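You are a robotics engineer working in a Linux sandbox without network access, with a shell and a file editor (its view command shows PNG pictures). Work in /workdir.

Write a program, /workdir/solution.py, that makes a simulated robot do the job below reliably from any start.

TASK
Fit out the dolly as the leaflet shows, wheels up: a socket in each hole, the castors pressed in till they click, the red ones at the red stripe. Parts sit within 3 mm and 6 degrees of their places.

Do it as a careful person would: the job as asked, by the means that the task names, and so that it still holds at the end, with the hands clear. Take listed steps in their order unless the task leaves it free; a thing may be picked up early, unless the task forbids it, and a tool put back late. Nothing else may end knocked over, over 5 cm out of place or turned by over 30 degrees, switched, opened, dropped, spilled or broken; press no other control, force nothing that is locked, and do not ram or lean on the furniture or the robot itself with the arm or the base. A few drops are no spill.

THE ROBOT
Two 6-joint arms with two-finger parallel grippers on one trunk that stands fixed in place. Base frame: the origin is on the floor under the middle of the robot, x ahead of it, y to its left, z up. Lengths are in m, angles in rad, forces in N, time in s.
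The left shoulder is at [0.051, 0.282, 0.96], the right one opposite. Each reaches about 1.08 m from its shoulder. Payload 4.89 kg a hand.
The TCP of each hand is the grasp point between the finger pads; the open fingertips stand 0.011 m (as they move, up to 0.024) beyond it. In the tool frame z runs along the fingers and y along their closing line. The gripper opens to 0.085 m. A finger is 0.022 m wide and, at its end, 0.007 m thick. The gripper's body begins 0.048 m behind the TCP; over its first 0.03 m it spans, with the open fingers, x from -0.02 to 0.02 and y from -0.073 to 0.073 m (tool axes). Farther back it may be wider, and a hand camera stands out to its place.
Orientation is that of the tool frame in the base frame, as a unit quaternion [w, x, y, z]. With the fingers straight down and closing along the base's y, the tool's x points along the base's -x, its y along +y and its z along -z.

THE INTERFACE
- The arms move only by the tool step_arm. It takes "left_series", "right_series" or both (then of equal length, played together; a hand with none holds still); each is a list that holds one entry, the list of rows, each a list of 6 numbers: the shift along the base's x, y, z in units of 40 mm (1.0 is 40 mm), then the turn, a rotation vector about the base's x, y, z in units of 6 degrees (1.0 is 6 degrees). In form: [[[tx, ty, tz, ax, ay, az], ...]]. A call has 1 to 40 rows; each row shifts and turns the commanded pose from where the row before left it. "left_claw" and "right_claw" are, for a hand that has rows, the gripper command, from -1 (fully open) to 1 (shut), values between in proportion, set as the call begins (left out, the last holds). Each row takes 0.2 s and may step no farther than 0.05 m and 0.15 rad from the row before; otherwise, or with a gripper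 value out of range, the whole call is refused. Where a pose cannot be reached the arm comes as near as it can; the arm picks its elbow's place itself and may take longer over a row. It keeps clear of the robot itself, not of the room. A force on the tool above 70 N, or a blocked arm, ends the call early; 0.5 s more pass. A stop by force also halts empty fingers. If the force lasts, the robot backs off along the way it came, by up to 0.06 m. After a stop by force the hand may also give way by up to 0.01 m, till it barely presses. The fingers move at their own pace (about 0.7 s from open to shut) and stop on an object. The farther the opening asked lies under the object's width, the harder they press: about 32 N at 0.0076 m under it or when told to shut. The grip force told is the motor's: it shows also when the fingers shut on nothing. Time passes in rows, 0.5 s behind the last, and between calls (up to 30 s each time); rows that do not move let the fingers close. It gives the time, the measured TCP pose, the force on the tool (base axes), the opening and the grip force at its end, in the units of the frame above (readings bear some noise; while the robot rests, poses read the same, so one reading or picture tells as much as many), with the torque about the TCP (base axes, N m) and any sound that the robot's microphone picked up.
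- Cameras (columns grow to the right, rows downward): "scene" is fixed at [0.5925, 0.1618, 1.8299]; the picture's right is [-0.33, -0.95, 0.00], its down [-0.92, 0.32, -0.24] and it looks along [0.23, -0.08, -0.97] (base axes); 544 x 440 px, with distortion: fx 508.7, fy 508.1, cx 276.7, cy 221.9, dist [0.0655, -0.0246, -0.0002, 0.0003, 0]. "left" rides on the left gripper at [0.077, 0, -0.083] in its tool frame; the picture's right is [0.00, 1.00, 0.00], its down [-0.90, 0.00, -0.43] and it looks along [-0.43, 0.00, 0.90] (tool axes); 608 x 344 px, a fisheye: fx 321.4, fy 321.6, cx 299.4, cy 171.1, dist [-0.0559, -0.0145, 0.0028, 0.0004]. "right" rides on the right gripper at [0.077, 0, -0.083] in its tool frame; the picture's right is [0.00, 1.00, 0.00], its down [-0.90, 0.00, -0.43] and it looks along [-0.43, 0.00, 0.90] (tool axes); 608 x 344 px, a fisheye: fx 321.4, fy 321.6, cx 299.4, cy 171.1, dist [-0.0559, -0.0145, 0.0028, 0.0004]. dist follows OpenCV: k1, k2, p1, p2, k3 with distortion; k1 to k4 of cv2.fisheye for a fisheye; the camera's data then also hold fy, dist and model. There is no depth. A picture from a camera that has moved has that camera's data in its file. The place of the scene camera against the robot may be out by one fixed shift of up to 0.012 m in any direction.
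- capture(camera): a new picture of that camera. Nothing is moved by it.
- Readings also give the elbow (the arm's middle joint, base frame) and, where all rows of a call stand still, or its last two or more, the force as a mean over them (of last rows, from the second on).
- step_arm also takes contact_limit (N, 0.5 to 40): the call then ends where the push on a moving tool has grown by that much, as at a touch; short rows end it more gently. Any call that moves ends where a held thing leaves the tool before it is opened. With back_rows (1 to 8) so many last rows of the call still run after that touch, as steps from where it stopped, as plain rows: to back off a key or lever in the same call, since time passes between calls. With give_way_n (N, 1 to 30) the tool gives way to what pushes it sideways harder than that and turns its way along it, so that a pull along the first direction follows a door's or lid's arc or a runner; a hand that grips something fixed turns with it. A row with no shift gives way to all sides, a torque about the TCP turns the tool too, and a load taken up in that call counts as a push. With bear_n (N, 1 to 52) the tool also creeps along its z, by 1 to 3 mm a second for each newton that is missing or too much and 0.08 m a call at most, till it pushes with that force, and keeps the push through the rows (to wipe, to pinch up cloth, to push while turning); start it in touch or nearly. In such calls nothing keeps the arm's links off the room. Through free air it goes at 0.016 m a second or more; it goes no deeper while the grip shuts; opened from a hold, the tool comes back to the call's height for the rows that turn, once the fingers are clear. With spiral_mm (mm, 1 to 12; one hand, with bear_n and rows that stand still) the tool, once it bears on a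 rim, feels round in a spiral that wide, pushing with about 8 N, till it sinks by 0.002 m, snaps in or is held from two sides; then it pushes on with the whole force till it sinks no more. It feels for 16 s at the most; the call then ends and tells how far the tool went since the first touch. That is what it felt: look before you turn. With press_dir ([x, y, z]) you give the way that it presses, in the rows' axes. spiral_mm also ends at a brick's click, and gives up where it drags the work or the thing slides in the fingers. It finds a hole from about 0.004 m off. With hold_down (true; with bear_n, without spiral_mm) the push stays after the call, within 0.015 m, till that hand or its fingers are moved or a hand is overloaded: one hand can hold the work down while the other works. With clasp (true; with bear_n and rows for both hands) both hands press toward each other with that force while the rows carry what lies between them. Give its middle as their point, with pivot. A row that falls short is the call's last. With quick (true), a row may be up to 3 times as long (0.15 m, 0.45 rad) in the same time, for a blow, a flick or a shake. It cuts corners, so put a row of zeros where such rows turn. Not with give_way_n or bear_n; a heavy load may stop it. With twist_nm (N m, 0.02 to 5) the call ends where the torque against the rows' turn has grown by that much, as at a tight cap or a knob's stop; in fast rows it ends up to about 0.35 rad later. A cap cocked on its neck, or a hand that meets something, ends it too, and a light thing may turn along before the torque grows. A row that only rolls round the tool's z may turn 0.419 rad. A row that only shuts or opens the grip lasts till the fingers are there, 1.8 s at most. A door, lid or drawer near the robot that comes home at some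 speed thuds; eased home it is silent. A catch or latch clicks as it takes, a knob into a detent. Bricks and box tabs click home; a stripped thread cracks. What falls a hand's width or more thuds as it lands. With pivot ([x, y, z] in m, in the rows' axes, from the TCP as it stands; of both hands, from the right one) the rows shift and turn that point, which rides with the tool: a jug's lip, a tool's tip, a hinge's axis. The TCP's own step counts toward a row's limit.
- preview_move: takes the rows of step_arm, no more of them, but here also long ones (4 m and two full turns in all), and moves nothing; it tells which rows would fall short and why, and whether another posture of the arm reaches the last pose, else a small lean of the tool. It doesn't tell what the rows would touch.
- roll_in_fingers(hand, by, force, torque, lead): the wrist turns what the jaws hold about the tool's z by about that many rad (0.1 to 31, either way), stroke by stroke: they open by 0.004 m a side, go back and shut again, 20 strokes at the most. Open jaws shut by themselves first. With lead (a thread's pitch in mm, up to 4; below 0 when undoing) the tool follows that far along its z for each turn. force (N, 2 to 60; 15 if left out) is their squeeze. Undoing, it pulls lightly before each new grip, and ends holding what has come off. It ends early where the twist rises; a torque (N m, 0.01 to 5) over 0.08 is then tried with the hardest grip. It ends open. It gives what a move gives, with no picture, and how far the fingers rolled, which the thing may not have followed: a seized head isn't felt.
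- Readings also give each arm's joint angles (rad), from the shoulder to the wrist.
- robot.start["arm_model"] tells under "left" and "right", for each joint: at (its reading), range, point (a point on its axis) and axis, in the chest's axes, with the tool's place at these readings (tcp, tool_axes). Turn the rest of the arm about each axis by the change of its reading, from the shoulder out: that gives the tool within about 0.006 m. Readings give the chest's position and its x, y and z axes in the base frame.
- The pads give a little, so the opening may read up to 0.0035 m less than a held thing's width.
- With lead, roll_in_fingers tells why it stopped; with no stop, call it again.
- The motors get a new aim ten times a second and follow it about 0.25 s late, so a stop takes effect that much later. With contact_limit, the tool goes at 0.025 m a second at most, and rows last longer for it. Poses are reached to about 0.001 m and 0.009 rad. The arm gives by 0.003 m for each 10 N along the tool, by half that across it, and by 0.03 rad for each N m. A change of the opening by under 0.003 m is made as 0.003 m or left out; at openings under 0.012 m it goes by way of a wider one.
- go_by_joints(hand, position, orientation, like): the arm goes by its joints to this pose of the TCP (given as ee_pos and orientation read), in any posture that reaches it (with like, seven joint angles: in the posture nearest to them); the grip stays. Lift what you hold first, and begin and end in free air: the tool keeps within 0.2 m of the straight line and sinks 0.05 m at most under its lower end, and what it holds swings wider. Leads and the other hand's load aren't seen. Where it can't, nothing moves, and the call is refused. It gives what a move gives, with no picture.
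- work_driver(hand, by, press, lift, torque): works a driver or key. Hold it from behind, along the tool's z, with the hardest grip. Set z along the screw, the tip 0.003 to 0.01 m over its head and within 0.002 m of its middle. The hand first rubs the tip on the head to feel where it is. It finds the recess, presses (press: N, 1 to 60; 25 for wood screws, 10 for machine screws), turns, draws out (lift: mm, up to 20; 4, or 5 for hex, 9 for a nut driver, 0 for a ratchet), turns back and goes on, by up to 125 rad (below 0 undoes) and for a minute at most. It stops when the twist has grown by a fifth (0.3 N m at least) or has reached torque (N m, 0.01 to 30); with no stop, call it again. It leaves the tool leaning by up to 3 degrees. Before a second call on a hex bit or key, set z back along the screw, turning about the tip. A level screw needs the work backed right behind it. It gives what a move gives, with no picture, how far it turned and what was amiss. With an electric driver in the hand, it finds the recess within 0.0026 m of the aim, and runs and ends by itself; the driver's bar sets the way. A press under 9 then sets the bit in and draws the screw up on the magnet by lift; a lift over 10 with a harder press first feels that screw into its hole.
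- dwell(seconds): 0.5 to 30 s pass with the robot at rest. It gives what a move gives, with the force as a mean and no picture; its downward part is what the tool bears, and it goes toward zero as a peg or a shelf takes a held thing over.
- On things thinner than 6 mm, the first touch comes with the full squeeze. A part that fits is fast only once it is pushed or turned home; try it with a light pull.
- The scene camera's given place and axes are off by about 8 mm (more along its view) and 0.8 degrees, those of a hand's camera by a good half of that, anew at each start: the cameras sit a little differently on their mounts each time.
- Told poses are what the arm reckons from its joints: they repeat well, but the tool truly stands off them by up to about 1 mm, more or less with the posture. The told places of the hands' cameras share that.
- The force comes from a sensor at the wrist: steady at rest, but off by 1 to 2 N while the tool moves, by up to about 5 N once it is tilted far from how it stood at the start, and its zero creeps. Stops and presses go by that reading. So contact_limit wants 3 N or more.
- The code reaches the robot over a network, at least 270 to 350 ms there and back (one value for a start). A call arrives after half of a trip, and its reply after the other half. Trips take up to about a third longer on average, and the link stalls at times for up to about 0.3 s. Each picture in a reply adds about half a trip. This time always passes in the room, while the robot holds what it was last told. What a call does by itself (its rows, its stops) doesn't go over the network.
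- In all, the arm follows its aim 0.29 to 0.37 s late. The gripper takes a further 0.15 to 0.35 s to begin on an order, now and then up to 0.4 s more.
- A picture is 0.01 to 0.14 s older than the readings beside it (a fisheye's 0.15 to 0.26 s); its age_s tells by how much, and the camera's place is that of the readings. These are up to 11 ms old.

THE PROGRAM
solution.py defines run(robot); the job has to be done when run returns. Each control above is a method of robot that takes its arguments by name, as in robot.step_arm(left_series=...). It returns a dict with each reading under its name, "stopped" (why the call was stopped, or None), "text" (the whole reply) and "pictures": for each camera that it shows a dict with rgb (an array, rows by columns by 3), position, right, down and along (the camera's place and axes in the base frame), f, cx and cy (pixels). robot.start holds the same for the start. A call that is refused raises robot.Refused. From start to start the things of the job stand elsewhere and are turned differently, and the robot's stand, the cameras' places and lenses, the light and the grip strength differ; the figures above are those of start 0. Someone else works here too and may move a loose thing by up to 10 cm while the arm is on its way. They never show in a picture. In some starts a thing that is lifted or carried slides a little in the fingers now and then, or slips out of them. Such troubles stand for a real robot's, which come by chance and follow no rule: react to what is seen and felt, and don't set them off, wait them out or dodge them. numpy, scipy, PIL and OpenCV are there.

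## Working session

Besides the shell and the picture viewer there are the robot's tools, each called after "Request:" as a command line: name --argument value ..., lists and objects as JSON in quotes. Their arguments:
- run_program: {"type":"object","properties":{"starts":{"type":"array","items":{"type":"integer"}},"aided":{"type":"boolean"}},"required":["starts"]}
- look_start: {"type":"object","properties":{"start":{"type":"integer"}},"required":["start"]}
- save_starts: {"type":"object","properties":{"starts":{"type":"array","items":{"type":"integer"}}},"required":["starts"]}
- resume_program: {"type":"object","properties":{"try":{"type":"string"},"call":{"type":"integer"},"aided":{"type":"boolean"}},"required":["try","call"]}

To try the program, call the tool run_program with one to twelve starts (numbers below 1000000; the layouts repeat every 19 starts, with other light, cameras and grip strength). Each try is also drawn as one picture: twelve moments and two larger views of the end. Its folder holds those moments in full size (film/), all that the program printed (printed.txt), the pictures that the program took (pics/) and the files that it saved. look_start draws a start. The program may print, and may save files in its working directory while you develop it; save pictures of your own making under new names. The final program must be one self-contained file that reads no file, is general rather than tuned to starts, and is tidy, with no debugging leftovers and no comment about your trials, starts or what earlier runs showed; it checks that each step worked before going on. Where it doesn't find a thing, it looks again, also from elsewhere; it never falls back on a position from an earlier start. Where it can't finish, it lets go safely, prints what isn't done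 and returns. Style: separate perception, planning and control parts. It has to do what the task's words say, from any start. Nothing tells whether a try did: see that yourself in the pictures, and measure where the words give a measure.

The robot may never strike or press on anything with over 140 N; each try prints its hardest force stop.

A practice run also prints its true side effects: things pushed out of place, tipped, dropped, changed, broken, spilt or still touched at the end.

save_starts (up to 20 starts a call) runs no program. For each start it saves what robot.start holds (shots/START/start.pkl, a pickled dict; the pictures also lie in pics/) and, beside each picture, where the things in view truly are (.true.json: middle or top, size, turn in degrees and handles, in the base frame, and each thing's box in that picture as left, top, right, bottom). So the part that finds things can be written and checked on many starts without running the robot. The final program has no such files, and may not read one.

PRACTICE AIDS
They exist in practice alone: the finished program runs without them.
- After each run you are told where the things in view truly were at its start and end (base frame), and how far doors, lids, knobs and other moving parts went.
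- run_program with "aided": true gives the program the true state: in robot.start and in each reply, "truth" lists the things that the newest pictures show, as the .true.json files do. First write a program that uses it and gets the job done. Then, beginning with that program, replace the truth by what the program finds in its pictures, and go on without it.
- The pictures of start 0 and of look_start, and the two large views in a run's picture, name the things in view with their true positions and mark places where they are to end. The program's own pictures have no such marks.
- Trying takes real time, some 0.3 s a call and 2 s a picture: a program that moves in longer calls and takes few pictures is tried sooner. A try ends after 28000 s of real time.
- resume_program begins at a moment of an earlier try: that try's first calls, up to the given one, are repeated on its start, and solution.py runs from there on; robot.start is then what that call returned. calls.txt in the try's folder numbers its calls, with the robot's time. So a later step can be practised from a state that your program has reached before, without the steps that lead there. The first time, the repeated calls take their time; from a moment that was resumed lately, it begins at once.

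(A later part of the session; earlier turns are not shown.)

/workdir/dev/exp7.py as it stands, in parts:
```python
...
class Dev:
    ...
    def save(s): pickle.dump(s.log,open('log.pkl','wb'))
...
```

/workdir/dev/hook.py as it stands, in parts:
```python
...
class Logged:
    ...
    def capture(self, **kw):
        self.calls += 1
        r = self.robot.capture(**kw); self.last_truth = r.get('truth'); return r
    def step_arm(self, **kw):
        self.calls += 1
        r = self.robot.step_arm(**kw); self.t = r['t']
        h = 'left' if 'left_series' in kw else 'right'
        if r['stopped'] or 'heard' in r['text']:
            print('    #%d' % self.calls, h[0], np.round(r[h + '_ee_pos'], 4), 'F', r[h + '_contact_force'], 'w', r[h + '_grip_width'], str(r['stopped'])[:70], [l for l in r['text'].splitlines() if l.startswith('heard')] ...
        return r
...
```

```bash
cd /workdir && cat src/d_control.py src/e_job.py
```

```text
# =====================================================================================
# Control
# =====================================================================================

class Arm:
    """One arm with its hand and camera. Moves give True if they ran to their end."""

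    ROW_SHIFT, ROW_TURN, MOST_ROWS = 0.04, 6 * DEGREE, 40
    STILL = [0.0] * 6
    STIFFNESS = 3000  # newtons for each metre that the commanded pose lies off, roughly
    TRIES = [radius * turn(Z, 2 * np.pi * step * k / count)[:3, 0]
             for radius, count, step in ((0.0013, 5, 2), (0.0028, 7, 3)) for k in range(count)]

    def __init__(self, robot, side):
        self.robot, self.side = robot, side
        self.chain = Chain(robot.start, side)
        self.camera = Camera(robot.start["pictures"][side])
        self.sounds = []  # what was heard, with where the hand was then
        self.load = None
        self.drift = np.eye(4)  # the pose that the arm tells, as a change of its true pose
        self.take_readings(robot.start)

    def take_readings(self, reply):
        w, x, y, z = reply[f"{self.side}_orientation"]
        rotation = Rotation.from_quat([x, y, z, w]).as_matrix()
        self.pose = frame(rotation, reply[f"{self.side}_ee_pos"])
        self.force = np.array(reply[f"{self.side}_contact_force"])
        self.opening = float(np.clip(reply[f"{self.side}_grip_width"], 0, WIDE_OPEN))
        self.sounds += [(text, self.pose[:3, 3]) for text in reply["text"].splitlines()
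                        if text.startswith("heard")]

    def heard(self, word):
        """Where the hand was at each such sound since this was last asked."""
        places = [place for text, place in self.sounds if word in text]
        self.sounds = [sound for sound in self.sounds if word not in sound[0]]
        return places

    @property
    def height(self):
        return self.pose[2, 3]

    @property
    def holds(self):
        return self.load is not None and self.opening > 0.005

    def play(self, rows, opening=None, **options):
        if opening is not None:
            options[f"{self.side}_claw"] = float(np.clip(1 - 2 * opening / WIDE_OPEN, -1, 1))
        for first in range(0, len(rows), self.MOST_ROWS):
            series = {f"{self.side}_series": [rows[first:first + self.MOST_ROWS]]}
            reply = self.robot.step_arm(**series, **options)
            self.take_readings(reply)
            if reply["stopped"]:
                return False
        return True

    def follow(self, path, stride=0.035, swing=0.13, **options):
        """Go along the poses, by at most `stride` and `swing` a row, easing in and out."""
        path = np.concatenate([self.pose[None], path])
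        effort = np.maximum(length(np.diff(path[:, :3, 3], axis=0)) / stride,
                            length(turn_between(path[:-1], path[1:])) / swing) + 1e-9
        marks = np.r_[0, np.cumsum(effort)]
        pace = np.r_[0.4, np.ones(max(int(np.ceil(marks[-1] - 0.8)), 0)), 0.4]
        index = np.interp(np.r_[0, np.cumsum(pace)] / pace.sum() * marks[-1], marks,
                          np.arange(len(path)))
        before = np.minimum(index.astype(int), len(path) - 2)
        first, last, share = path[before], path[before + 1], index - before
        poses = turn(turn_between(first, last), share) @ first
        places = first[:, :3, 3] + share[:, None] * (last[:, :3, 3] - first[:, :3, 3])
        rows = np.c_[np.diff(places, axis=0) / self.ROW_SHIFT,
                     turn_between(poses[:-1], poses[1:]) / self.ROW_TURN]
        return self.play(rows.tolist() + [self.STILL] * 2, **options)

    def go(self, pose, **options):
        return self.follow(pose[None], **options)

    def is_at(self, pose):
        return (length(self.pose[:3, 3] - pose[:3, 3]) < 0.004
                and length(turn_between(self.pose, pose)) < 2 * DEGREE)

    def grip(self, opening):
        self.play([self.STILL] * 4, opening)

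    def feel_to(self, pose, limit=6.0, stride=0.005):
        """Go straight to a pose, but stop at a touch."""
        return self.go(pose, stride=stride, contact_limit=limit)

    def push(self, *offsets):
        """Shift the commanded pose by each offset in turn, whatever is in the way."""
        rows = []
        for offset in offsets:
            steps = int(length(offset) / 0.004) + 1
            rows += [[*(offset / steps / self.ROW_SHIFT).tolist(), 0, 0, 0]] * steps + [self.STILL]
        return self.play(rows + [self.STILL] * 2)

    def way_out(self, rest):
        """The level shift that would ease a sideways push on the hand."""
        sideways = (self.force - rest) * (1, 1, 0)
        return unit(sideways) * min(length(sideways) / self.STIFFNESS, 0.002) * (length(sideways) > 1.3)

    def ease_off(self, rest):
        for _ in range(5):
            bearing = max(self.force[2] - rest[2] - 1, 0)
            if bearing < 2 and not self.way_out(rest).any():
                break
            self.push(self.way_out(rest) + bearing / self.STIFFNESS * Z)

    def lower_into(self, floor, inside):
        """Lower the load into a hole, down to the hand's height `floor`. True if it got below `inside`.

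        On a slope the hand yields sideways; on a rim or a ledge it tries spots round about.
        """
        rest, centre, tries = self.force, self.pose[:3, 3], iter(self.TRIES)
        for _ in range(20):
            self.feel_to(shift((floor - 0.002 - self.height) * Z) @ self.pose, 4, 0.0025)
            if self.height < floor + 0.003 or not self.holds:
                break
            self.push(-0.003 * Z)
            if self.way_out(rest).any():
                self.push(self.way_out(rest) + 0.002 * Z)
            elif self.force[2] - rest[2] > 2.5:
                aside = None if self.height < inside else next(tries, None)
                if aside is None:
                    break
                self.push(0.005 * Z, (centre + aside - self.pose[:3, 3]) * (1, 1, 0))
        self.ease_off(rest)
        return self.holds and self.height < inside

    def press_to_click(self, floor):
        """Press the load down, harder step by step. True if it clicks, or bears more than that takes."""
        rest, home = self.force, bool(self.heard("snap"))
        for _ in range(24):
            if home or self.height < floor - 0.012 or not self.push(self.way_out(rest) / 2 - 0.003 * Z):
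                break
            home = bool(self.heard("snap")) or self.force[2] - rest[2] > 40
        self.ease_off(rest)
        return home

    def view(self):
        picture = self.robot.capture(camera=self.side)["pictures"][self.side]
        return View(self.camera, picture, self.pose[:3, 3], self.opening)


# =====================================================================================
# The job
# =====================================================================================

class Setback(Exception):
    """A move did not go as planned. The job frees the hand, looks again and goes on."""


class Impasse(Exception):
    """With what is known of the bench, there is no next move."""


# Views as (how far out on the arm's own side, how far ahead, distance, lean, roll).
SURVEY = [(0.3, -0.02, 0.32, 0, 0), (0.3, 0, 0.31, 0, 90), (0.27, 0, 0.3, 20, 155),
          (0.28, 0, 0.31, 0, -90), (0.08, 0, 0.3, 15, 0)]
WIDER_SURVEY = [(0.45, -0.1, 0.3, 0, 45), (0.45, 0.08, 0.3, 15, -45), (0.4, 0, 0.33, 10, 135),
                (0.25, 0.13, 0.3, 20, 60), (0.15, 0.1, 0.3, 20, -60), (0.15, -0.12, 0.3, 0, 120)]
INSPECTION = [(0.1, 0, 0.27, 5, 0), (0.1, 0, 0.27, 15, 90), (0.08, 0, 0.27, 15, -110)]


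@dataclass(eq=False)
class Step:
    """One part to be fitted: a kind, and which of that kind's places."""
    kind: Kind
    index: int
    clicked: bool = False


class Job:
    MOST_MOVES, MOST_IMPASSES = 70, 3

    def __init__(self, robot):
        self.robot = robot
        self.arms = [Arm(robot, side) for side in ("left", "right")]
        self.arm, self.chains = self.arms[0], [arm.chain for arm in self.arms]
        self.scene = None
        self.steps = [Step(kind, index) for kind in KINDS for index in range(kind.count)]
        self.shunned = []  # poses of the tool at which a grasp has failed
        self.leaflet_depth = 0.0  # how far behind its nearest likely place it is known to stand
        self.trouble_spot = None

    def do(self):
        self.find_everything()
        inspected, impasses = False, 0
        for _ in range(self.MOST_MOVES):
            self.heed_pops()
            step = next((step for step in self.steps if not self.is_done(step)), None)
            if step is None and inspected:
                return
            inspected = step is None
            try:
                self.inspect() if step is None else self.advance(step)
            except Setback as setback:
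                print(f"Looking again: {setback}.")
                self.free_hand()
                self.look_again()
            except Impasse as impasse:
                impasses += 1
                if impasses > self.MOST_IMPASSES:
                    raise
                print(f"Searching the whole bench: {impasse}.")
                self.search_afresh()
        raise Impasse("too many attempts have failed")

    def finish(self):
        """Leave the hands empty and clear, and tell what is not done."""
        if self.scene is not None:
            self.free_hand()
            self.rest()
        for step in self.steps:
            if self.scene is None or not self.is_done(step):
                print(f"Not done: {step.kind.name} {step.index + 1} of {step.kind.count}.")

    # What is done

    def place_of(self, step):
        return self.scene.places(step.kind)[step.index]

    def part_at(self, kind, place):
        """The part of that kind that stands in the hole of a place, if any."""
        return next((part for part in self.scene.parts if part.kind is kind
                     and Station(kind, place, in_hole=True).shares_hole_with(part.pose)), None)

    def is_done(self, step):
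        place = self.place_of(step)
        part = self.part_at(step.kind, place)
        if part is None or length(part.pose[:3, 3] - place[:3, 3]) > 0.0025:
            return False
        if step.kind is SOCKET:
            return tilt(part.pose[:3, 2]) < 5 * DEGREE
        return step.clicked and length(turn_between(part.pose, place)) < 4 * DEGREE

    def heed_pops(self):
        """A pop tells that a castor near the hand has come out of its click."""
        for place, step in product([place for arm in self.arms for place in arm.heard("pop")], self.steps):
            step.clicked &= bool(length(self.place_of(step)[:3, 3] - place) > 0.12)

    # Moving about

    def room(self, without=None):
        parts = [part for part in self.scene.parts if part is not without]
        return Room(self.scene.board, parts, self.leaflet_depth)

    def use(self, arm):
        """Only one arm is over the bench at a time."""
        if arm is not self.arm:
            self.rest()
            self.arm = arm

    def arms_in_turn(self):
        return sorted(self.arms, key=lambda arm: arm is not self.arm)

    def rest(self):
        if not self.travel(resting_pose(self.arm.chain)):
            self.arm.feel_to(shift(0.08 * Z) @ self.arm.pose)
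            self.travel(resting_pose(self.arm.chain))

    def path_to(self, goal, opening=None):
        arm = self.arm
        return find_path(arm.chain, self.room(), arm.pose, goal, max(arm.opening, opening or 0), arm.load)

    def travel(self, goal, opening=None):
        """Take a free way to a pose; the opening, if given, is set before. True on arrival."""
        arm = self.arm
        if opening is None and arm.is_at(goal):
            return True
        path = self.path_to(goal, opening)
        if path is None:
            return False
        if arm.load is None:
            return arm.follow(path, opening=opening) and arm.is_at(goal)
        path = low_path(arm.chain, self.room(), path, arm.opening, arm.load)
        return arm.follow(path, stride=0.02, swing=0.1) and arm.is_at(goal)

    # Looking

    def look(self):
        """A view from where the hand is, which also tells how the arm's readings are off there."""
        view = self.scene.register(self.arm.view(), self.arm.load)
        self.arm.drift = view.told @ inverse(view.tool)
        return view

    def visit(self, arm, wishes):
        """Bring the arm's camera to each of the wished views that it can reach."""
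        self.use(arm)
        for aside, ahead, *wish in wishes:
            target = spot(self.scene.board, np.array([-aside * arm.chain.sign, ahead, 0.01]))
            if any(self.travel(pose) for pose in viewpoints(arm.chain, self.room(), target, *wish)[:5]):
                if arm.opening < WIDE_OPEN - 0.005:
                    arm.grip(WIDE_OPEN)
                yield arm

    def find_everything(self):
        """Find the board from afar, measure it and the cameras from near by, and find the parts."""
        views = [View(Camera(picture), picture) for picture in self.robot.start["pictures"].values()]
        for nod in (0.3, 0.45, 0.6):
            for arm in self.arms:
                arm.go(resting_pose(arm.chain))
            board, agreement = find_board(views)
            if agreement > 0.15:
                self.scene = Scene(board, board)
                views = [arm.view() for each in self.arms for arm in self.visit(each, SURVEY)]
                board = find_board(views, near=board)[0]
                board, deck = calibrate(views, board, find_deck(views, board))
                if all(view.camera.clarity > 0.45 for view in views):
                    self.scene = Scene(board, deck)
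                    self.scene.update(views)
                    return self.search(views, [WIDER_SURVEY])
                self.rest()
            self.scene, views = None, self.views_from_afar(nod)
        raise Impasse("the deck was not found")

    def views_from_afar(self, nod):
        """The fixed camera's view, and those of the raised hands, nodding toward the bench."""
        for arm in self.arms:
            arm.camera.mount = CAMERA_MOUNT
            arm.go(shift(0.06 * Z) @ resting_pose(arm.chain) @ turn(Y, -nod))
        picture = self.robot.capture(camera="scene")["pictures"]["scene"]
        return [View(Camera(picture), picture)] + [arm.view() for arm in self.arms]

    def search(self, views, surveys):
        """Go on looking, with either arm, until all the parts are found."""
        for wishes, arm in product(surveys, self.arms_in_turn()):
            if len(self.scene.parts) < len(self.steps):
                views += [self.look() for _ in self.visit(arm, wishes)]
                self.scene.update(views)

    def look_again(self):
        """Look round the spot where things went wrong, and farther if a part is still missing."""
        x, y, _ = spot(inverse(self.scene.board), self.trouble_spot)
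        wishes = [(-x * self.arm.chain.sign, y, 0.28, lean, roll)
                  for lean, roll in ((0, 0), (10, 100), (10, -100))]
        views = [self.look() for _ in self.visit(self.arm, wishes)]
        self.scene.update(views)
        self.search(views, [SURVEY, WIDER_SURVEY])

    def search_afresh(self):
        """Forget what is known of the loose parts, and find them anew."""
        views = [self.look() for arm in self.arms_in_turn() for _ in self.visit(arm, SURVEY + WIDER_SURVEY)]
        self.scene.parts = [part for part in self.scene.parts if part not in self.loose_parts()]
        self.shunned.clear()
        self.scene.update(views)

    def inspect(self):
        views = [self.look() for arm in self.arms_in_turn() for _ in self.visit(arm, INSPECTION)]
        self.scene.update(views)
        self.search(views, [SURVEY, WIDER_SURVEY])

    # Choosing the next move

    def loose_parts(self):
        fitted = [self.part_at(step.kind, self.place_of(step)) for step in self.steps if self.is_done(step)]
        return [part for part in self.scene.parts if part not in fitted]

    def route(self, part, goals, stops):
        return Route(self.chains, self.room(part), part, goals, stops, self.shunned)

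    def resting_places(self, part):
        """Where a part may be put down on its way."""
        room, holes = self.room(part), moved(self.scene.board, CASTOR_RACK_HOLES)
        return standing_stations(part.kind, room, holes) + list(lying_stations(part, room))

    def choose_route(self, step):
        """The best way to get on with a step, or else to make room for it; None if there is none."""
        kind, place = step.kind, self.place_of(step)
        standing, loose = self.part_at(kind, place), self.loose_parts()
        wanted = [standing] if standing else [part for part in loose if part.kind is kind]
        if not wanted:
            raise Impasse(f"a {kind.name} is not to be seen")
        for part in wanted:
            self.leaflet_depth = max(self.leaflet_depth, least_leaflet_depth(self.scene.board, part))
        parts = [part for part in wanted
                 if not any(other is not part and hinders(other, kind, place) for other in loose)]
        awkward = [part for part in loose if part not in parts or stands_on_edge(part)]
        return (self.route_to_place(place, parts, roundabout=False)
                or self.route_to_place(place, parts, roundabout=True)
                or self.route_to_clear([place[:3, 3]] + [part.centre for part in wanted], awkward))

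    def route_to_place(self, place, parts, roundabout):
        """A way for one of the parts: an easy one by its own hole alone, or any by other stops too."""
        routes = []
        for part in parts:
            is_socket = part.kind is SOCKET
            goal = Station(part.kind, place, in_hole=True, drop=0.011 * is_socket, pressed=not is_socket)
            stops = standing_stations(part.kind, self.room(part), [place[:3, 3]])
            routes.append(self.route(part, [goal], stops + (self.resting_places(part) if roundabout else [])))
        return min((route for route in routes if route.cost < (np.inf if roundabout else 4)), default=None,
                   key=lambda route: route.cost + 5 * length(route.part.centre - place[:3, 3]))

    def route_to_clear(self, spots, parts):
        """A way to move off one of the parts that lies near one of the spots, if there is any."""
        for place, part in sorted(product(spots, parts), key=lambda pair: length(pair[0] - pair[1].centre)):
            if length(part.centre - place) < 0.1:
                goals = [station for station in self.resting_places(part)
                         if all(length(station.pose[:3, 3] - other) > 0.115 for other in spots)]
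                route = self.route(part, goals, []) if goals else None
                if route is not None and np.isfinite(route.cost):
                    return route
        return None

    # Handling a part

    def advance(self, step):
        """Bring a part one move nearer to the step's place."""
        step.clicked = False
        route = self.choose_route(step)
        if route is None:
            self.dislodge(step)
            return
        self.use(self.arms[route.arm])
        self.arm.heard("snap")
        self.take(route)
        station = self.swivel(route) if route.in_socket else None
        if station is None:
            self.lift(route)
            station = self.deliver(route)
        if station.pressed:
            seated = self.arm.drift @ station.pose @ inverse(self.arm.load.pose)
            step.clicked = self.arm.press_to_click(seated[2, 3])
        self.leave(station)

    def choose_nudge(self, step):
        """A part that may hold up the step, the one in the tightest spot first, and how to push it."""
        place = self.place_of(step)[:3, 3]
        parts = [part for part in self.loose_parts()
                 if part.kind is step.kind or length(part.centre - place) < 0.1]
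        for part in sorted(parts, key=lambda part: -tightness(self.chains, self.room(part), part)):
            nudge = find_nudge(self.chains, self.room(part), self.room(), part, self.shunned)
            if nudge is not None:
                return part, *nudge
        raise Impasse(f"a {step.kind.name} cannot be brought to its place")

    def dislodge(self, step):
        """Push a part gently out of a spot that is too narrow for a grasp, and see where it ends."""
        part, index, tool, stroke = self.choose_nudge(step)
        arm = self.arms[index]
        self.use(arm)
        self.trouble_spot = part.centre + stroke / 2
        self.shunned.append(tool)
        if not self.travel(tool @ shift(-BACK_OFF * Z), opening=0):
            raise Setback(f"the hand did not get to the {part.kind.name}")
        self.look()
        if arm.feel_to(arm.drift @ tool, stride=0.004):
            arm.feel_to(shift(stroke) @ arm.pose, 8)
            arm.push(-0.006 * unit(stroke))
        arm.feel_to(arm.pose @ shift(-BACK_OFF * Z), 10)
        self.look_again()

    def take(self, route):
        arm, part = self.arm, route.part
        self.trouble_spot = part.centre
        room, grasp = self.room(part), route.grasp
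        opening = best_opening(room, part.pose @ grasp, route.width)
        self.shunned.append(part.pose @ grasp)
        if not self.travel(part.pose @ grasp @ shift(-BACK_OFF * Z), opening):
            raise Setback(f"the hand did not get to the {part.kind.name}")
        tool = part.pose @ grasp
        if not self.scene.confirm(part, self.look()):
            self.scene.parts.remove(part)
            raise Setback(f"the {part.kind.name} is not where it was")
        tool = arm.drift @ same_grasp(part, tool, grasp)
        if not (arm.feel_to(tool @ shift(-0.04 * Z)) and arm.feel_to(tool, stride=0.004)):
            raise Setback(f"the fingers met something on their way round the {part.kind.name}")
        arm.grip(0)
        if abs(arm.opening - route.width) > 0.004:
            arm.grip(opening)
            raise Setback(f"the fingers did not shut on the {part.kind.name} as they should")
        self.shunned.pop()
        self.scene.parts.remove(part)
        arm.load = Part(part.kind, inverse(arm.pose) @ arm.drift @ part.pose)

    def check_load(self, route):
        """Make sure that the part is still held and, where the grasp lets it show, measure how."""
        arm = self.arm
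        self.trouble_spot = arm.pose[:3, 3]
        arm.grip(0)
        if not arm.holds:
            raise Setback(f"the {arm.load.kind.name} has left the fingers")
        if route.exact:
            pose = self.scene.find_held(arm.load, self.look())
            if pose is None:
                raise Setback(f"it does not show how the {arm.load.kind.name} is held")
            arm.load.pose = pose

    def lift(self, route):
        top = shift(LIFT * Z) @ self.arm.pose
        for _ in range(3):
            free = self.arm.feel_to(top, 12)
            self.check_load(route)
            if free:
                return
        raise Setback(f"the {self.arm.load.kind.name} does not come free")

    def swivel(self, route):
        """Turn a castor that stands in its socket toward its final direction, if the arm can.

        Gives the station that it has been turned to, or None.
        """
        arm, goal, room = self.arm, route.goals[0], self.room()
        axis_point = spot(arm.drift, goal.pose[:3, 3])

        def way_to(station):
            wanted = arm.drift @ station.pose @ inverse(arm.load.pose)
            return swivel_path(arm.chain, room, arm.pose, wanted, axis_point, arm.opening)

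        options = route.destinations(arm.chain, room, arm.load)
        stations = [station for cost, station, _ in options if goal.shares_hole_with(station.pose)
                    and (station is goal or cost < options[0][0] + 0.8)]
        station = next((station for station in stations if way_to(station) is not None), None)
        for _ in range(3):
            path = None if station is None else way_to(station)
            if path is None:
                return None
            arm.follow(path, stride=0.01, swing=0.1)
            self.check_load(route)
            if abs(turn_between(arm.pose @ arm.load.pose, arm.drift @ station.pose)[2]) < 2 * DEGREE:
                return station
        raise Setback("the castor does not turn as it should")

    def hover_over_station(self, route):
        """Carry the part to just above the best station for it.

        Gives the station and the pose in which the part is to be let go there.
        """
        arm, kind = self.arm, self.arm.load.kind
        for _ in range(4):
            options = route.destinations(arm.chain, self.room(), arm.load)[:6]
            station, tool = next(((station, tool) for _, station, tool in options
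                                  if self.path_to(station.hover @ tool) is not None), (None, None))
            if station is None:
                break
            pose = tool @ arm.load.pose
            arrived = self.travel(station.hover @ tool)
            self.check_load(route)
            if arrived and kind.discord(tool @ arm.load.pose, pose) < 0.004:
                return station, pose
        raise Setback(f"the {kind.name} cannot be put in as it is held")

    def deliver(self, route):
        """Carry the part to a station, and lower it there."""
        arm, kind = self.arm, self.arm.load.kind
        for _ in range(3):
            station, pose = self.hover_over_station(route)
            tool = arm.drift @ pose @ inverse(arm.load.pose)
            arm.feel_to(shift(-0.006 * Z) @ station.hover @ tool)
            if not station.in_hole:
                arm.feel_to(shift(-0.003 * Z) @ tool, 4, 0.0025)
                return station
            seated = tool[2, 3] + station.pose[2, 3] - pose[2, 3]
            if arm.lower_into(tool[2, 3], inside=seated + (0.0125 if kind is SOCKET else 0.007)):
                return station
            arm.feel_to(shift(((station.hover @ tool)[2, 3] - arm.height) * Z) @ arm.pose, 12)
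            self.check_load(route)
        raise Setback(f"the {kind.name} does not go into its hole")

    def let_go(self):
        """Open the fingers just enough, and draw them back."""
        arm = self.arm
        true_pose = inverse(arm.drift) @ arm.pose
        arm.grip(best_opening(self.room(), true_pose, arm.opening))
        arm.load = None
        arm.feel_to(arm.pose @ shift(-BACK_OFF * Z), 10)

    def leave(self, station):
        """Let go of the part at a station, and see that it stays there."""
        arm = self.arm
        pose = inverse(arm.drift) @ arm.pose @ arm.load.pose
        if station.in_hole:
            pose = frame(turn(Z, np.arctan2(pose[1, 0], pose[0, 0]))[:3, :3], station.pose[:3, 3])
        part = Part(arm.load.kind, pose)
        self.trouble_spot = part.centre
        self.let_go()
        self.scene.parts.append(part)
        if not station.in_hole:
            self.look_again()
        elif not self.scene.confirm(part, self.look()):
            self.scene.parts.remove(part)
            raise Setback(f"the {part.kind.name} does not show where it was left")

    def free_hand(self):
        """Put down whatever the hand still holds, as gently as may be, and draw back."""
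        arm = self.arm
        if arm.holds:
            room = self.room()
            for ground in free_spots(room):
                below = moved(arm.pose @ arm.load.pose, arm.load.kind.shape.skin)
                hover = shift(ground + 0.04 * Z - [*below.mean(0)[:2], below[:, 2].min()]) @ arm.pose
                if self.travel(hover):
                    break
            arm.feel_to(shift(-0.15 * Z) @ arm.pose, 4, 0.004)
            self.trouble_spot = arm.pose[:3, 3]
            self.let_go()
        elif arm.height < self.scene.board[2, 3] + 0.11:
            arm.feel_to(arm.pose @ shift(-0.05 * Z), 10)
        arm.load = None


def run(robot):
    job = Job(robot)
    try:
        job.do()
    except (Impasse, robot.Refused) as reason:
        print(f"Stopping: {reason}.")
    finally:
        job.finish()
```

```bash
cd /workdir && ls runs/035_start307/pics | head -60; cat dev/hook.py; cat build.sh
```

```text
000_left.json
000_left.png
000_right.json
000_right.png
000_scene.json
000_scene.png
005_left.json
005_left.png
008_left.json
008_left.png
010_left.json
010_left.png
013_left.json
013_left.png
015_left.json
015_left.png
020_right.json
020_right.png
022_right.json
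022_right.png
025_right.json
025_right.png
028_right.json
028_right.png
030_right.json
030_right.png
035_left.json
035_left.png
043_left.json
043_left.png
048_left.json
048_left.png
055_left.json
055_left.png
059_right.json
059_right.png
066_right.json
066_right.png
070_right.json
070_right.png
122_right.json
122_right.png
124_right.json
124_right.png
174_right.json
174_right.png
176_right.json
176_right.png
227_right.json
227_right.png
235_right.json
235_right.png
237_right.json
237_right.png
239_right.json
239_right.png
242_right.json
242_right.png
248_right.json
248_right.png


# ---- practice only
import pickle, time
class Logged:
    def __init__(self, robot):
        self.robot, self.start, self.shots, self.calls, self.t = robot, robot.start, [], 0, 0
    def capture(self, **kw):
        self.calls += 1
        r = self.robot.capture(**kw); self.last_truth = r.get('truth'); return r
    def step_arm(self, **kw):
        self.calls += 1
        r = self.robot.step_arm(**kw); self.t = r['t']
        h = 'left' if 'left_series' in kw else 'right'
        if r['stopped'] or 'heard' in r['text']:
            print('    #%d' % self.calls, h[0], np.round(r[h + '_ee_pos'], 4), 'F', r[h + '_contact_force'], 'w', r[h + '_grip_width'], str(r['stopped'])[:70], [l for l in r['text'].splitlines() if l.startswith('heard')])
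        return r
MID = {SOCKET: np.array([0, 0, -0.006]), GREY_CASTOR: np.array([0.011, 0, 0.0195]), RED_CASTOR: np.array([0.017, 0, 0.0195])}
NAMES = {SOCKET: 'castor socket', GREY_CASTOR: 'grey castor', RED_CASTOR: 'red braked castor'}
def versus(robot, kind, pose):
    T = [t for t in (robot.last_truth or []) if t['name'] == NAMES[kind]]
    if not T: return ''
    c = spot(pose, MID[kind]); t = min(T, key=lambda t: length(c - t['centre']))
    yaw = np.degrees(np.arctan2(pose[1, 0], pose[0, 0]))
    return 'err %s yaw %.0f tilt %.0f/%.0f' % (np.round((c - t['centre']) * 1000, 1), 0 if kind is SOCKET else (yaw - t['yaw'] + 180) % 360 - 180, tilt(pose[:3, 2]) / DEGREE, t['tilt'])
def _wrap():
    take, held, confirm, leave, lower = Job.take, Scene.find_held, Scene.confirm, Job.leave, Arm.lower_into
    def take2(self, route):
        p = route.part
        print('#%d t%.0f take %s %s %s cost %.1f w%.0f lean %.0f' % (self.robot.calls, self.robot.t, p.kind.name, np.round(spot(inverse(self.scene.board), p.centre) * 1000), self.arm.side, route.cost, route.width * 1000, tilt(-(p.pose @ route.grasp)[:3, 2]) / DEGREE))
        take(self, route)
    def held2(self, load, view):
        before = load.pose; r = held(self, load, view)
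        ROBOT.shots.append(dict(tag='held', call=ROBOT.calls, rgb=view.rgb, side=[a.side for a in JOB.arms if a.camera is view.camera][0], tool=view.tool, mm=view.millimetres, kind=load.kind.name, before=view.tool @ before, after=None if r is None else view.tool @ r, truth=ROBOT.last_truth, parts=[(p.kind.name, p.pose) for p in self.parts]))
        if r is not None:
            _, shown, borne = measure(load.kind, view.tool @ r, [view], [], HELD_SPREAD, reaches=(2,))
            print('    held %.1f %.2f' % (load.kind.discord(r, before) * 1000, borne.sum() / (shown.sum() + 15)))
        if r is not None and ROBOT.last_truth: print('        ', versus(ROBOT, load.kind, view.tool @ r), '| before', versus(ROBOT, load.kind, view.tool @ before))
        return r
    def confirm2(self, part, view):
        before = part.pose; r = confirm(self, part, view)
        ROBOT.shots.append(dict(tag='confirm', call=ROBOT.calls, rgb=view.rgb, side=[a.side for a in JOB.arms if a.camera is view.camera][0], tool=view.tool, mm=view.millimetres, kind=part.kind.name, before=before, after=part.pose if r else None, truth=ROBOT.last_truth, parts=[(p.kind.name, p.pose) for p in self.parts if p is not part]))
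        if ROBOT.last_truth: print('        ', versus(ROBOT, part.kind, part.pose), 'reg', np.round((view.tool - view.told)[:3, 3] * 1000, 1))
        return r
    def leave2(self, station):
        print('    leave', 'pressed' if station.pressed else 'hole' if station.in_hole else 'lying', np.round(spot(inverse(self.scene.board), station.pose[:3, 3]) * 1000), 'lean %.0f' % (tilt(-self.arm.pose[:3, 2]) / DEGREE), 'F', self.arm.force)
        leave(self, station)
    def lower2(self, floor, inside):
        p, c = self.pose, ROBOT.calls; r = lower(self, floor, inside); print('    lowered', r, 'calls %d left %.1f' % (ROBOT.calls - c, (self.height - floor) * 1000), np.round((self.pose - p)[:2, 3] * 1000, 1)); return r
    still, read_spot = Scene.is_still_there, Scene.read_spot
    def still2(self, part, views, spread):
        pose, shown, borne = measure(part.kind, part.pose, views, self.screens(without=part), spread, reaches=(6, 3, 2))
        print('    still', part.kind.name, '%.1f %.2f' % (part.kind.discord(pose, part.pose) * 1000, borne.sum() / (shown.sum() + 5)))
        return still(self, part, views, spread)
    def read2(self, kind, place, evidences):
        r = read_spot(self, kind, place, evidences)
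        print('   ', kind.name, np.round(spot(inverse(self.board), place), 3), '%.2f %.2f' % (r.edges, r.colours), 'rests' * bool(self.could_rest(kind, r.pose)))
        return r
    bare = Scene.read_bare_spot
    def bare2(self, kind, place, evidences):
        r = bare(self, kind, place, evidences)
        print('    bare', kind.name, np.round(spot(inverse(self.board), place), 3), '%.2f %.2f' % (r.edges, r.colours), 'rests' * bool(self.could_rest(kind, r.pose)))
        return r
    Scene.is_still_there, Scene.read_spot, Scene.read_bare_spot = still2, read2, bare2
    Job.take, Scene.find_held, Scene.confirm, Job.leave, Arm.lower_into = take2, held2, confirm2, leave2, lower2
_wrap()
def run(robot):
    global ROBOT, JOB
    import io, contextlib, traceback
    ROBOT = Logged(robot); JOB = job = Job(ROBOT); t0 = time.time(); out = io.StringIO()
    with contextlib.redirect_stdout(out):
        try:
            try: job.do()
            except Impasse as reason: print(f"Stopping: {reason}.")
            job.finish()
        except Exception: print(traceback.format_exc())
    open('log.txt', 'w').write(out.getvalue())
    lines = out.getvalue().splitlines()
    print('\n'.join(l[:110] for l in lines if l.startswith(('Looking', 'Searching', 'Stopping', 'Not done', 'Traceback')))[-700:])
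    if job.scene: print('yaws', [round(turn_between(job.place_of(s), p.pose)[2] / DEGREE, 1) for s in job.steps[4:] for p in [job.part_at(s.kind, job.place_of(s))] if p is not None].__repr__().replace('np.float64', ''), end=' ')
    print('moves %d calls %d t %.0f real %.0f' % (sum(' take ' in l for l in lines), ROBOT.calls, ROBOT.t, time.time() - t0))
    if job.scene: pickle.dump(dict(shots=ROBOT.shots, board=job.scene.board, deck=job.scene.deck, cams={a.side: {k: v for k, v in vars(a.camera).items() if k != 'rays'} for a in job.arms}), open('shots.pkl', 'wb'))
#!/bin/sh
# joins the modules into solution.py; extra files given as arguments are appended
cd /workdir
cat src/[a-e]_*.py > dev/sol.py
cat dev/sol.py "$@" > solution.py
```

```bash
cd /workdir && python3 -c "
from PIL import Image, ImageDraw
import glob
d='runs/035_start307/pics/'
names=['059','066','070','122','124','174','176','227']
W=Image.new('RGB',(608*2,344*4))
for i,n in enumerate(names):
    f=glob.glob(d+n+'_*.png')[0]
    im=Image.open(f).convert('RGB'); ImageDraw.Draw(im).text((5,5),n,fill=(255,255,0))
    W.paste(im,((i%2)*608,(i//2)*344))
W.save('dev/v307.png')
"; sed -n 40,62p runs/035_start307/calls.txt; ls runs/035_start307/pics/*.png | xargs -n1 basename | tr '\n' ' '
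```

```text
40 133.1 s capture
41 139.3 s step_arm
42 143.8 s step_arm
43 144.2 s capture
44 147.6 s step_arm
45 151.5 s step_arm
46 153.7 s step_arm
47 157.4 s step_arm
48 159.2 s step_arm
49 159.6 s capture
50 163.2 s step_arm
51 165.0 s step_arm
52 165.4 s capture
53 167.7 s step_arm
54 169.8 s step_arm
55 171.7 s step_arm
56 174.1 s step_arm
57 175.9 s step_arm
58 177.8 s step_arm
59 180.2 s step_arm
60 182.0 s step_arm
61 183.9 s step_arm
62 186.3 s step_arm
000_left.png 000_right.png 000_scene.png 005_left.png 008_left.png 010_left.png 013_left.png 015_left.png 020_right.png 022_right.png 025_right.png 028_right.png 030_right.png 035_left.png 043_left.png 048_left.png 055_left.png 059_right.png 066_right.png 070_right.png 122_right.png 124_right.png 174_right.png 176_right.png 227_right.png 235_right.png 237_right.png 239_right.png 242_right.png 248_right.png 252_right.png 294_right.png 298_right.png 300_right.png 302_right.png 305_left.png 312_left.png 315_left.png 323_left.png 326_right.png 332_right.png 336_right.png 341_right.png 344_left.png 351_left.png 354_left.png 369_left.png 371_left.png 387_left.png 389_left.png 391_left.png 393_left.png 400_left.png 403_left.png 408_left.png 410_left.png 417_left.png 428_left.png 431_right.png 438_right.png 441_right.png 451_right.png 453_right.png 457_right.png 459_right.png 461_right.png 463_right.png 469_right.png 482_right.png 484_right.png 490_right.png 493_right.png 498_right.png 501_right.png 507_right.png 519_right.png 522_right.png 524_right.png 527_right.png 531_left.png 533_left.png 535_left.png 
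```

View /workdir/dev/v307.png

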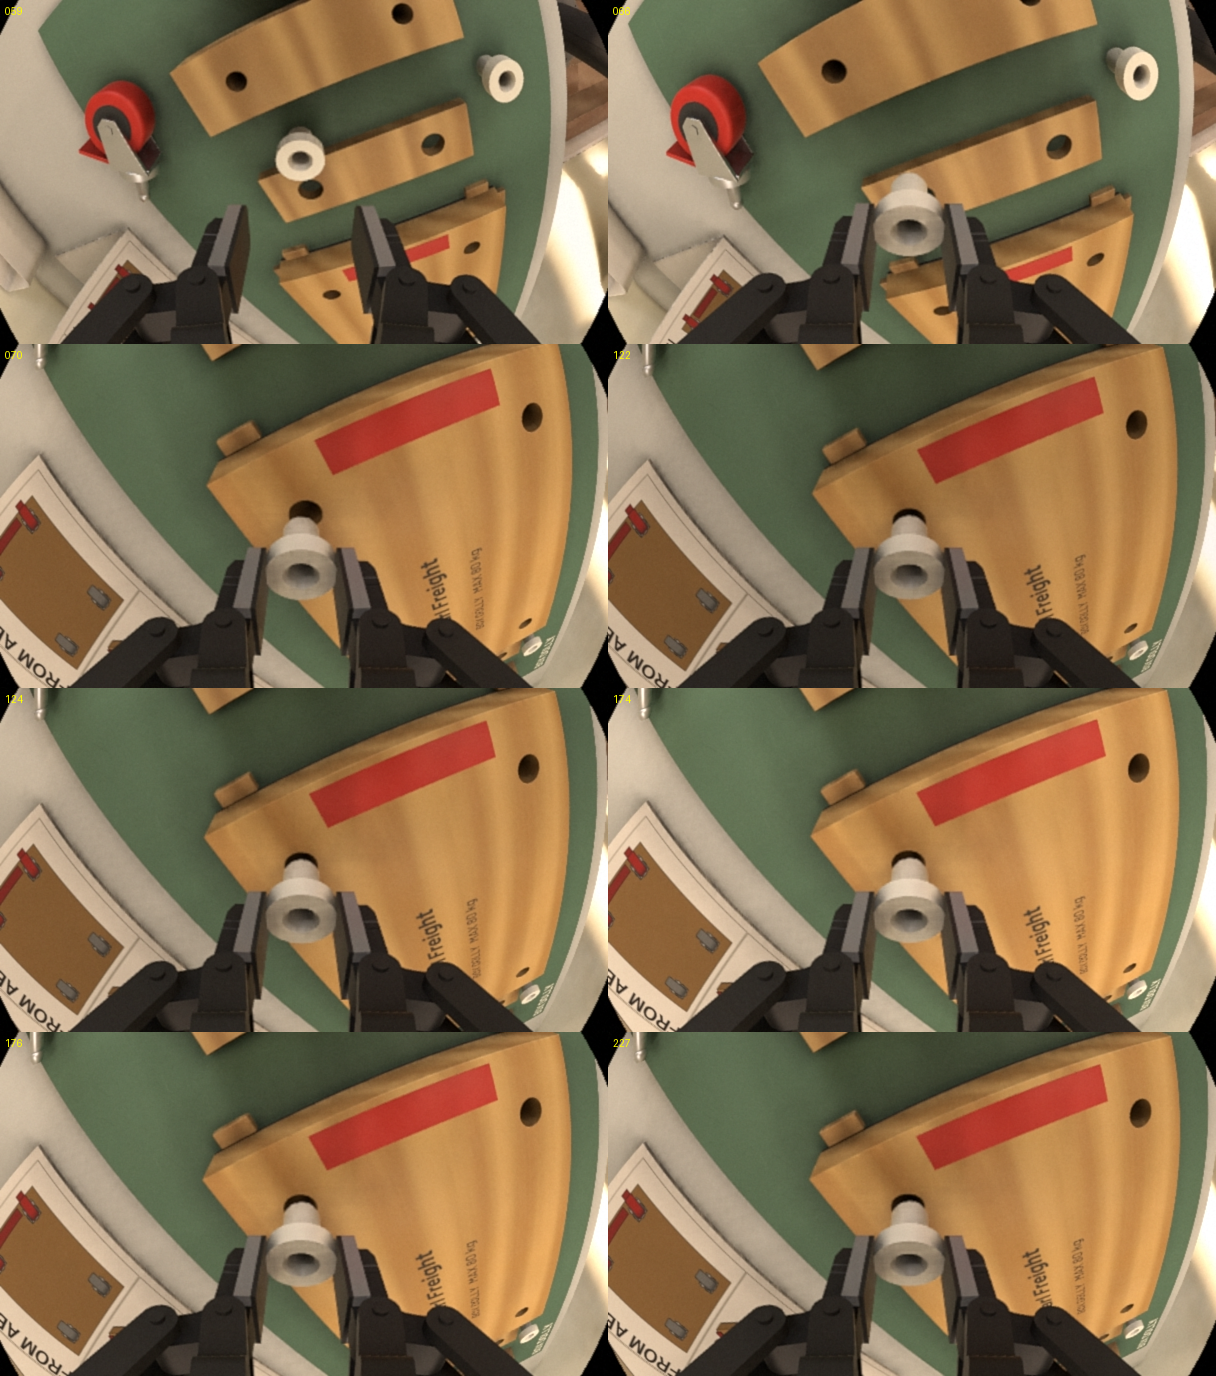

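```bash
cd /workdir && ./build.sh dev/hook.py && grep -n "def find_held" -A32 src/b_perception.py && grep -n "HELD_SPREAD" src/*.py && grep -n "def measure" -A45 src/b_perception.py
```

```text
678:    def find_held(self, load, view):
679-        """The pose in the tool's frame of the part between the fingers, or None if it is unclear."""
680-        def fit(pose, spread):
681-            axes = frame((inverse(pose) @ view.tool)[:3, :3])
682-            pose, shown, borne = measure(load.kind, pose, [view], [], spread, axes, (7, 4, 3, 2))
683-            return borne.sum() / (shown.sum() + 15), pose
684-
685-        expected = view.tool @ load.pose
686-        support, pose = fit(expected, HELD_SPREAD)
687-        if support < 0.5 or load.kind.discord(pose, expected) > 0.0015:
688-            fits = [fit(start, SLID_SPREAD) for start in [pose] + slid_poses(load, view, 5)]
689-            best = max(fits, key=lambda option: option[0])
690-            if best[0] > support + 0.05:
691-                support, pose = best
692-        return inverse(view.tool) @ pose if support > 0.4 else None
src/b_perception.py:429:HELD_SPREAD = np.array([0.0004, 0.0002, 0.0004, 0.005, 0.02, 0.005])
src/b_perception.py:686:        support, pose = fit(expected, HELD_SPREAD)
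435:def measure(kind, pose, views, screens, spread=FREE_SPREAD, axes=np.eye(4), reaches=(5, 3, 2)):
436-    """Fit a part to its edges; the spread is meant along the given axes of the part's frame.
437-
438-    Gives its pose and, per view, the count of edge points shown and of those that a camera of
439-    the usual clarity would bear out.
440-    """
441-    def arrange(step):
442-        return pose @ axes @ twist(step, spot(inverse(axes), kind.centre)) @ inverse(axes)
443-
444-    back = inverse(np.array([view.pose for view in views]))
445-    numbers, shown, borne = fit_edges([(view, kind.shape) for view in views],
446-                                      lambda step: back @ arrange(step), spread, reaches, screens)
447-    return arrange(numbers), shown, borne * [USUAL_CLARITY / view.camera.clarity for view in views]
448-
449-
450-def read(kind, pose, evidences, screens, **options):
451-    """Measure a part near the given pose, and judge the result."""
452-    pose, shown, borne = measure(kind, pose, [e.view for e in evidences], screens, **options)
453-    evidence, area = np.sum([e.rate(kind.shape, pose[None], None, True) for e in evidences], 0)[:, 0]
454-    return Reading(pose, borne.sum() / max(shown.sum(), 30), evidence / max(area, 1e-4),
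455-                   borne.sum() * 1.5e-6 + evidence - 0.2 * area)
456-
457-
458-def best_by_colour(kind, poses, evidences, spread, count):
459-    """Improve the poses until the colours agree with them; gives the best few that differ."""
460-    def score(tried, scale):
461-        points, sharp = (40, False) if scale > 0.4 else (120, scale < 0.2)
462-        return sum(evidence.rate(kind.shape, tried, points, sharp)[0] for evidence in evidences)
463-
464-    poses = poses[np.argsort(-score(poses, 1))[:len(poses) // 20]]
465-    poses, best = climb(score, poses, spread, SEARCH_ROUNDS, kind.centre)[0], []
466-    while len(poses) and len(best) < count:
467-        best.append(poses[0])
468-        poses = poses[kind.discord(poses, poses[0]) > 0.005]
469-    return best
470-
471-
472-def best_by_edges(kind, poses, slides, views, screens, count, stride=1):
473-    """Shift each pose by the slide that lays it best on the pictures' edges; gives the best few."""
474-    shape, options = kind.shape, []
475-    for pose in poses:
476-        slid, marks, total = shift(slides) @ pose, np.zeros(len(slides)), 30
477-        for view in views:
478-            shown = view.shown_edges(shape, pose, screens)
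479-            if len(shown) > 10:
480-                shown = shown[::stride]
--
562:    def measure(self, part):
563-        """Fit a part to its views. One that is all but upright or in a hole is taken to be so."""
564-        kind, screens = part.kind, self.screens(without=part)
565-        fits = [measure(kind, part.pose, part.views, screens)]
566-        pose, seats = fits[0][0], self.seats(kind)
567-        if abs(pose[2, 2]) > np.cos(10 * DEGREE):
568-            upright = turn(np.cross(pose[:3, 2], Z) * np.sign(pose[2, 2])) @ pose
569-            upright[:3, 3] += spot(pose, kind.centre) - spot(upright, kind.centre)
570-            seat, spread = seats[length(seats - upright[:3, 3]).argmin()], UPRIGHT_SPREAD
571-            if length(seat - upright[:3, 3]) < 0.005:
572-                upright[:3, 3], spread = seat, SEATED_SPREAD
573-            fits.append(measure(kind, upright, part.views, screens, spread))
574-        part.pose = fits[-1 if fits[-1][2].sum() > 0.78 * fits[0][2].sum() else 0][0]
575-
576-    def could_rest(self, kind, pose):
577-        """Whether a part at that pose neither lies inside the fixed things nor floats."""
578-        points = moved(inverse(self.board) @ pose, kind.shape.skin)
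579-        gaps = box_gaps(points, FIXED_BLOCKS).min(0)
580-        gaps[length(points[:, None, :2] - HOLES[:, :2]).min(1) < 0.01] = 0
581-        return -0.003 < gaps.min() < 0.012
582-
583-    def read_spot(self, kind, place, evidences):
584-        """The pose of that kind of part, lying any way, that best explains the views of a place."""
585-        def scattered(turns):
586-            places = place + RANDOM.normal(size=(len(turns), 3)) * 0.004
587-            return shift(places) @ turns @ shift(-kind.centre)
588-
589-        def best_of(poses, known=()):
590-            readings = [*known, *(read(kind, pose, evidences, self.screens()) for pose in poses)]
591-            return max(readings, key=lambda reading: (self.could_rest(kind, reading.pose), reading.merit))
592-
593-        any_way = scattered(frame(Rotation.random(3000, random_state=RANDOM).as_matrix()))
594-        upright = scattered(turn(Z, np.linspace(0, 2 * np.pi, 400)))
595-        best = best_of(best_by_colour(kind, any_way, evidences, SEARCH_SPREAD, 4) + best_by_colour(
596-            kind, upright, evidences, SEARCH_SPREAD * (1, 1, 1, 0, 0, 1), 2))
597-        if kind is not SOCKET and 0.3 < best.edges < 0.62:
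598-            poses = [best.pose @ shift(kind.centre) @ turn(Z, flip) @ turn(Y, angle * DEGREE)
599-                     @ shift(-kind.centre) for flip in (0, np.pi) for angle in range(0, 360, 8)]
600-            best = best_of([pose for pose in poses if self.could_rest(kind, pose)], [best])
601-        return best
602-
603-    def read_bare_spot(self, kind, place, evidences):
604-        """The same for a place on the bare bench, where pale parts show by their edges alone."""
605-        ground = np.r_[place[:2], self.board[2, 3] + BENCH_BLOCK[1, 2]]
606-        views = sorted((each.view for each in evidences), key=lambda view: length(view.pose[:3, 3] - place))
607-        poses = best_by_edges(kind, resting_poses(kind, ground), square_of_slides(X, Y, 0.026, 0.002),
```

Request:
run_program --starts '[307]' --aided true

```text
start 307: the program ran to its end; ended at 784 s after 281 calls; force stops 0; side effects: none; picture: runs/036_start307/film.png
truly, at the start (base frame, m): castor socket middle [0.845, 0.215, 0.767], turned -90.0 degrees; castor socket middle [0.716, 0.195, 0.767], turned 109.0 degrees; castor socket middle [0.836, -0.252, 0.767], turned 58.0 degrees; castor socket middle [0.701, -0.254, 0.767], turned -18.0 degrees; grey castor middle [0.845, 0.299, 0.801], turned -90.0 degrees; grey castor middle [0.765, 0.354, 0.768], turned -115.0 degrees; red braked castor middle [0.949, -0.31, 0.767], turned -34.0 degrees; red braked castor middle [0.789, -0.383, 0.767], turned -174.0 degrees
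truly, at the end (base frame, m): castor socket middle [0.871, 0.107, 0.774], turned -5.0 degrees; castor socket middle [0.739, 0.107, 0.774], turned 128.0 degrees; castor socket middle [0.87, -0.109, 0.774], turned 37.0 degrees; castor socket middle [0.738, -0.109, 0.774], turned 75.0 degrees; grey castor middle [0.871, 0.096, 0.809], turned -90.0 degrees; grey castor middle [0.739, 0.096, 0.809], turned -91.0 degrees; red braked castor middle [0.871, -0.126, 0.809], turned -89.0 degrees; red braked castor middle [0.739, -0.126, 0.809], turned -89.0 degrees

yaws [(0.3), (-2.0), (0.7), (0.7)] moves 12 calls 281 t 784 real 392
```

```bash
cd /workdir && cat > solution.py <<'EOF'
import numpy as np
def run(robot):
    s = robot.start
    print(s['right_ee_pos'], s['right_orientation'], s['right_contact_force'], s['right_grip_width'])
    r = robot.capture(camera='right')
    for t in r.get('truth', []):
        if 'socket' in t['name']: print(t)
    r = robot.step_arm(right_series=[[[0, 0, -0.06, 0, 0, 0]] * 6 + [[0] * 6] * 2], contact_limit=4)
    print(r['text'])
    r = robot.capture(camera='right')
    for t in r.get('truth', []):
        if 'socket' in t['name']: print(t)
EOF
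cat runs/035_start307/pics/070_right.json; cat runs/035_start307/pics/124_right.json
```

```text
{"position": [0.8271, -0.1896, 0.9079], "right": [-0.8773, 0.4798, 0.0004], "down": [0.3926, 0.7172, 0.5757], "along": [0.276, 0.5053, -0.8177], "f": 321.4, "cx": 299.4, "cy": 171.1, "fy": 321.6, "dist": [-0.0559, -0.0145, 0.0028, 0.0004], "model": "fisheye", "age_s": 0.2}{"position": [0.8231, -0.1916, 0.9079], "right": [-0.8775, 0.4797, -0.0052], "down": [0.3911, 0.7216, 0.5711], "along": [0.2777, 0.4991, -0.8208], "f": 321.4, "cx": 299.4, "cy": 171.1, "fy": 321.6, "dist": [-0.0559, -0.0145, 0.0028, 0.0004], "model": "fisheye", "age_s": 0.206}
```

Request:
resume_program --try "035_start307" --call 53 --aided true

```text
start 307: the program ran to its end; ended at 171 s after 3 calls; force stops 0; side effects: dolly socket is still touched; picture: runs/037_start307/film.png
truly, at the start (base frame, m): castor socket middle [0.845, 0.215, 0.767], turned -90.0 degrees; castor socket middle [0.716, 0.195, 0.767], turned 109.0 degrees; castor socket middle [0.836, -0.252, 0.767], turned 58.0 degrees; castor socket middle [0.701, -0.254, 0.767], turned -18.0 degrees; grey castor middle [0.845, 0.299, 0.801], turned -90.0 degrees; grey castor middle [0.765, 0.354, 0.768], turned -115.0 degrees; red braked castor middle [0.949, -0.31, 0.767], turned -34.0 degrees; red braked castor middle [0.789, -0.383, 0.767], turned -174.0 degrees
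truly, at the end (base frame, m): castor socket middle [0.871, 0.108, 0.774], turned -16.0 degrees; castor socket middle [0.716, 0.195, 0.767], turned 109.0 degrees; castor socket middle [0.871, -0.112, 0.795], turned 54.0 degrees; castor socket middle [0.701, -0.254, 0.767], turned -18.0 degrees; grey castor middle [0.845, 0.299, 0.801], turned -90.0 degrees; grey castor middle [0.765, 0.354, 0.768], turned -115.0 degrees; red braked castor middle [0.949, -0.31, 0.767], turned -34.0 degrees; red braked castor middle [0.789, -0.383, 0.767], turned -174.0 degrees; dolly deck middle [0.805, 0.0, 0.766], turned -90.0 degrees; green work board middle [0.805, 0.0, 0.761], turned -90.0 degrees; leaflet middle [1.132, -0.019, 0.873], turned -91.0 degrees
[0.8688, -0.1134, 0.834] [0.072, -0.509, 0.857, 0.04] [-0.5, -0.4, -0.3] 0.0276
{'name': 'castor socket', 'centre': [0.871, 0.108, 0.774], 'size': [0.028, 0.028, 0.03], 'yaw': -16.0, 'tilt': 0, 'foot_top_z': [0.759, 0.789]}
{'name': 'castor socket', 'centre': [0.716, 0.195, 0.767], 'size': [0.028, 0.028, 0.03], 'yaw': 109.0, 'tilt': 0, 'foot_top_z': [0.752, 0.782]}
{'name': 'castor socket', 'centre': [0.871, -0.112, 0.802], 'size': [0.028, 0.028, 0.03], 'yaw': 54.0, 'tilt': 0, 'foot_top_z': [0.787, 0.817]}
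{'name': 'castor socket', 'centre': [0.701, -0.254, 0.767], 'size': [0.028, 0.028, 0.03], 'yaw': -18.0, 'tilt': 0, 'foot_top_z': [0.752, 0.782]}
t: 170.2
left_ee_pos: [0.4206, 0.3, 1.0605]
left_orientation: [0.001, 0.001, 1.0, 0.002]
left_contact_force: [0.9, -0.2, 0.1]
left_moment: [0.0, 0.12, -0.02]
left_grip_width: 0.0404
left_gripper_force: 0.1
left_joint angles: [-0.037, -0.316, 0.0, 2.044, 1.731, 1.574, -0.037]
left_elbow: [-0.0711, 0.408, 1.364]
right_ee_pos: [0.8686, -0.1137, 0.8269]
right_orientation: [0.072, -0.509, 0.857, 0.04]
right_contact_force: [-0.5, -0.7, 0.3]
right_moment: [0.13, -0.06, 0.02]
right_grip_width: 0.0276
right_gripper_force: 34.7
right_joint angles: [0.171, 0.997, 0.0, 0.929, 2.032, 1.447, -0.892]
right_elbow: [0.41, -0.3519, 1.191]
right joints allow a turn about the tool's z of: [3.84, -2.094]
chest position: [0.0, -0.0002, 0.9602]
chest axes: [[1.0, 0.0, 0.0], [0.0, 1.0, 0.0], [0.0, 0.0, 1.0]]
stopped in row 5 (right hand): the force on the tool changed by as much as was asked; the commanded pose now lies on the row's line, as far along as the tool got
{'name': 'castor socket', 'centre': [0.871, 0.108, 0.774], 'size': [0.028, 0.028, 0.03], 'yaw': -16.0, 'tilt': 0, 'foot_top_z': [0.759, 0.789]}
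{'name': 'castor socket', 'centre': [0.716, 0.195, 0.767], 'size': [0.028, 0.028, 0.03], 'yaw': 109.0, 'tilt': 0, 'foot_top_z': [0.752, 0.782]}
{'name': 'castor socket', 'centre': [0.871, -0.112, 0.795], 'size': [0.028, 0.028, 0.03], 'yaw': 54.0, 'tilt': 1, 'foot_top_z': [0.78, 0.81]}
{'name': 'castor socket', 'centre': [0.701, -0.254, 0.767], 'size': [0.028, 0.028, 0.03], 'yaw': -18.0, 'tilt': 0, 'foot_top_z': [0.752, 0.782]}
```

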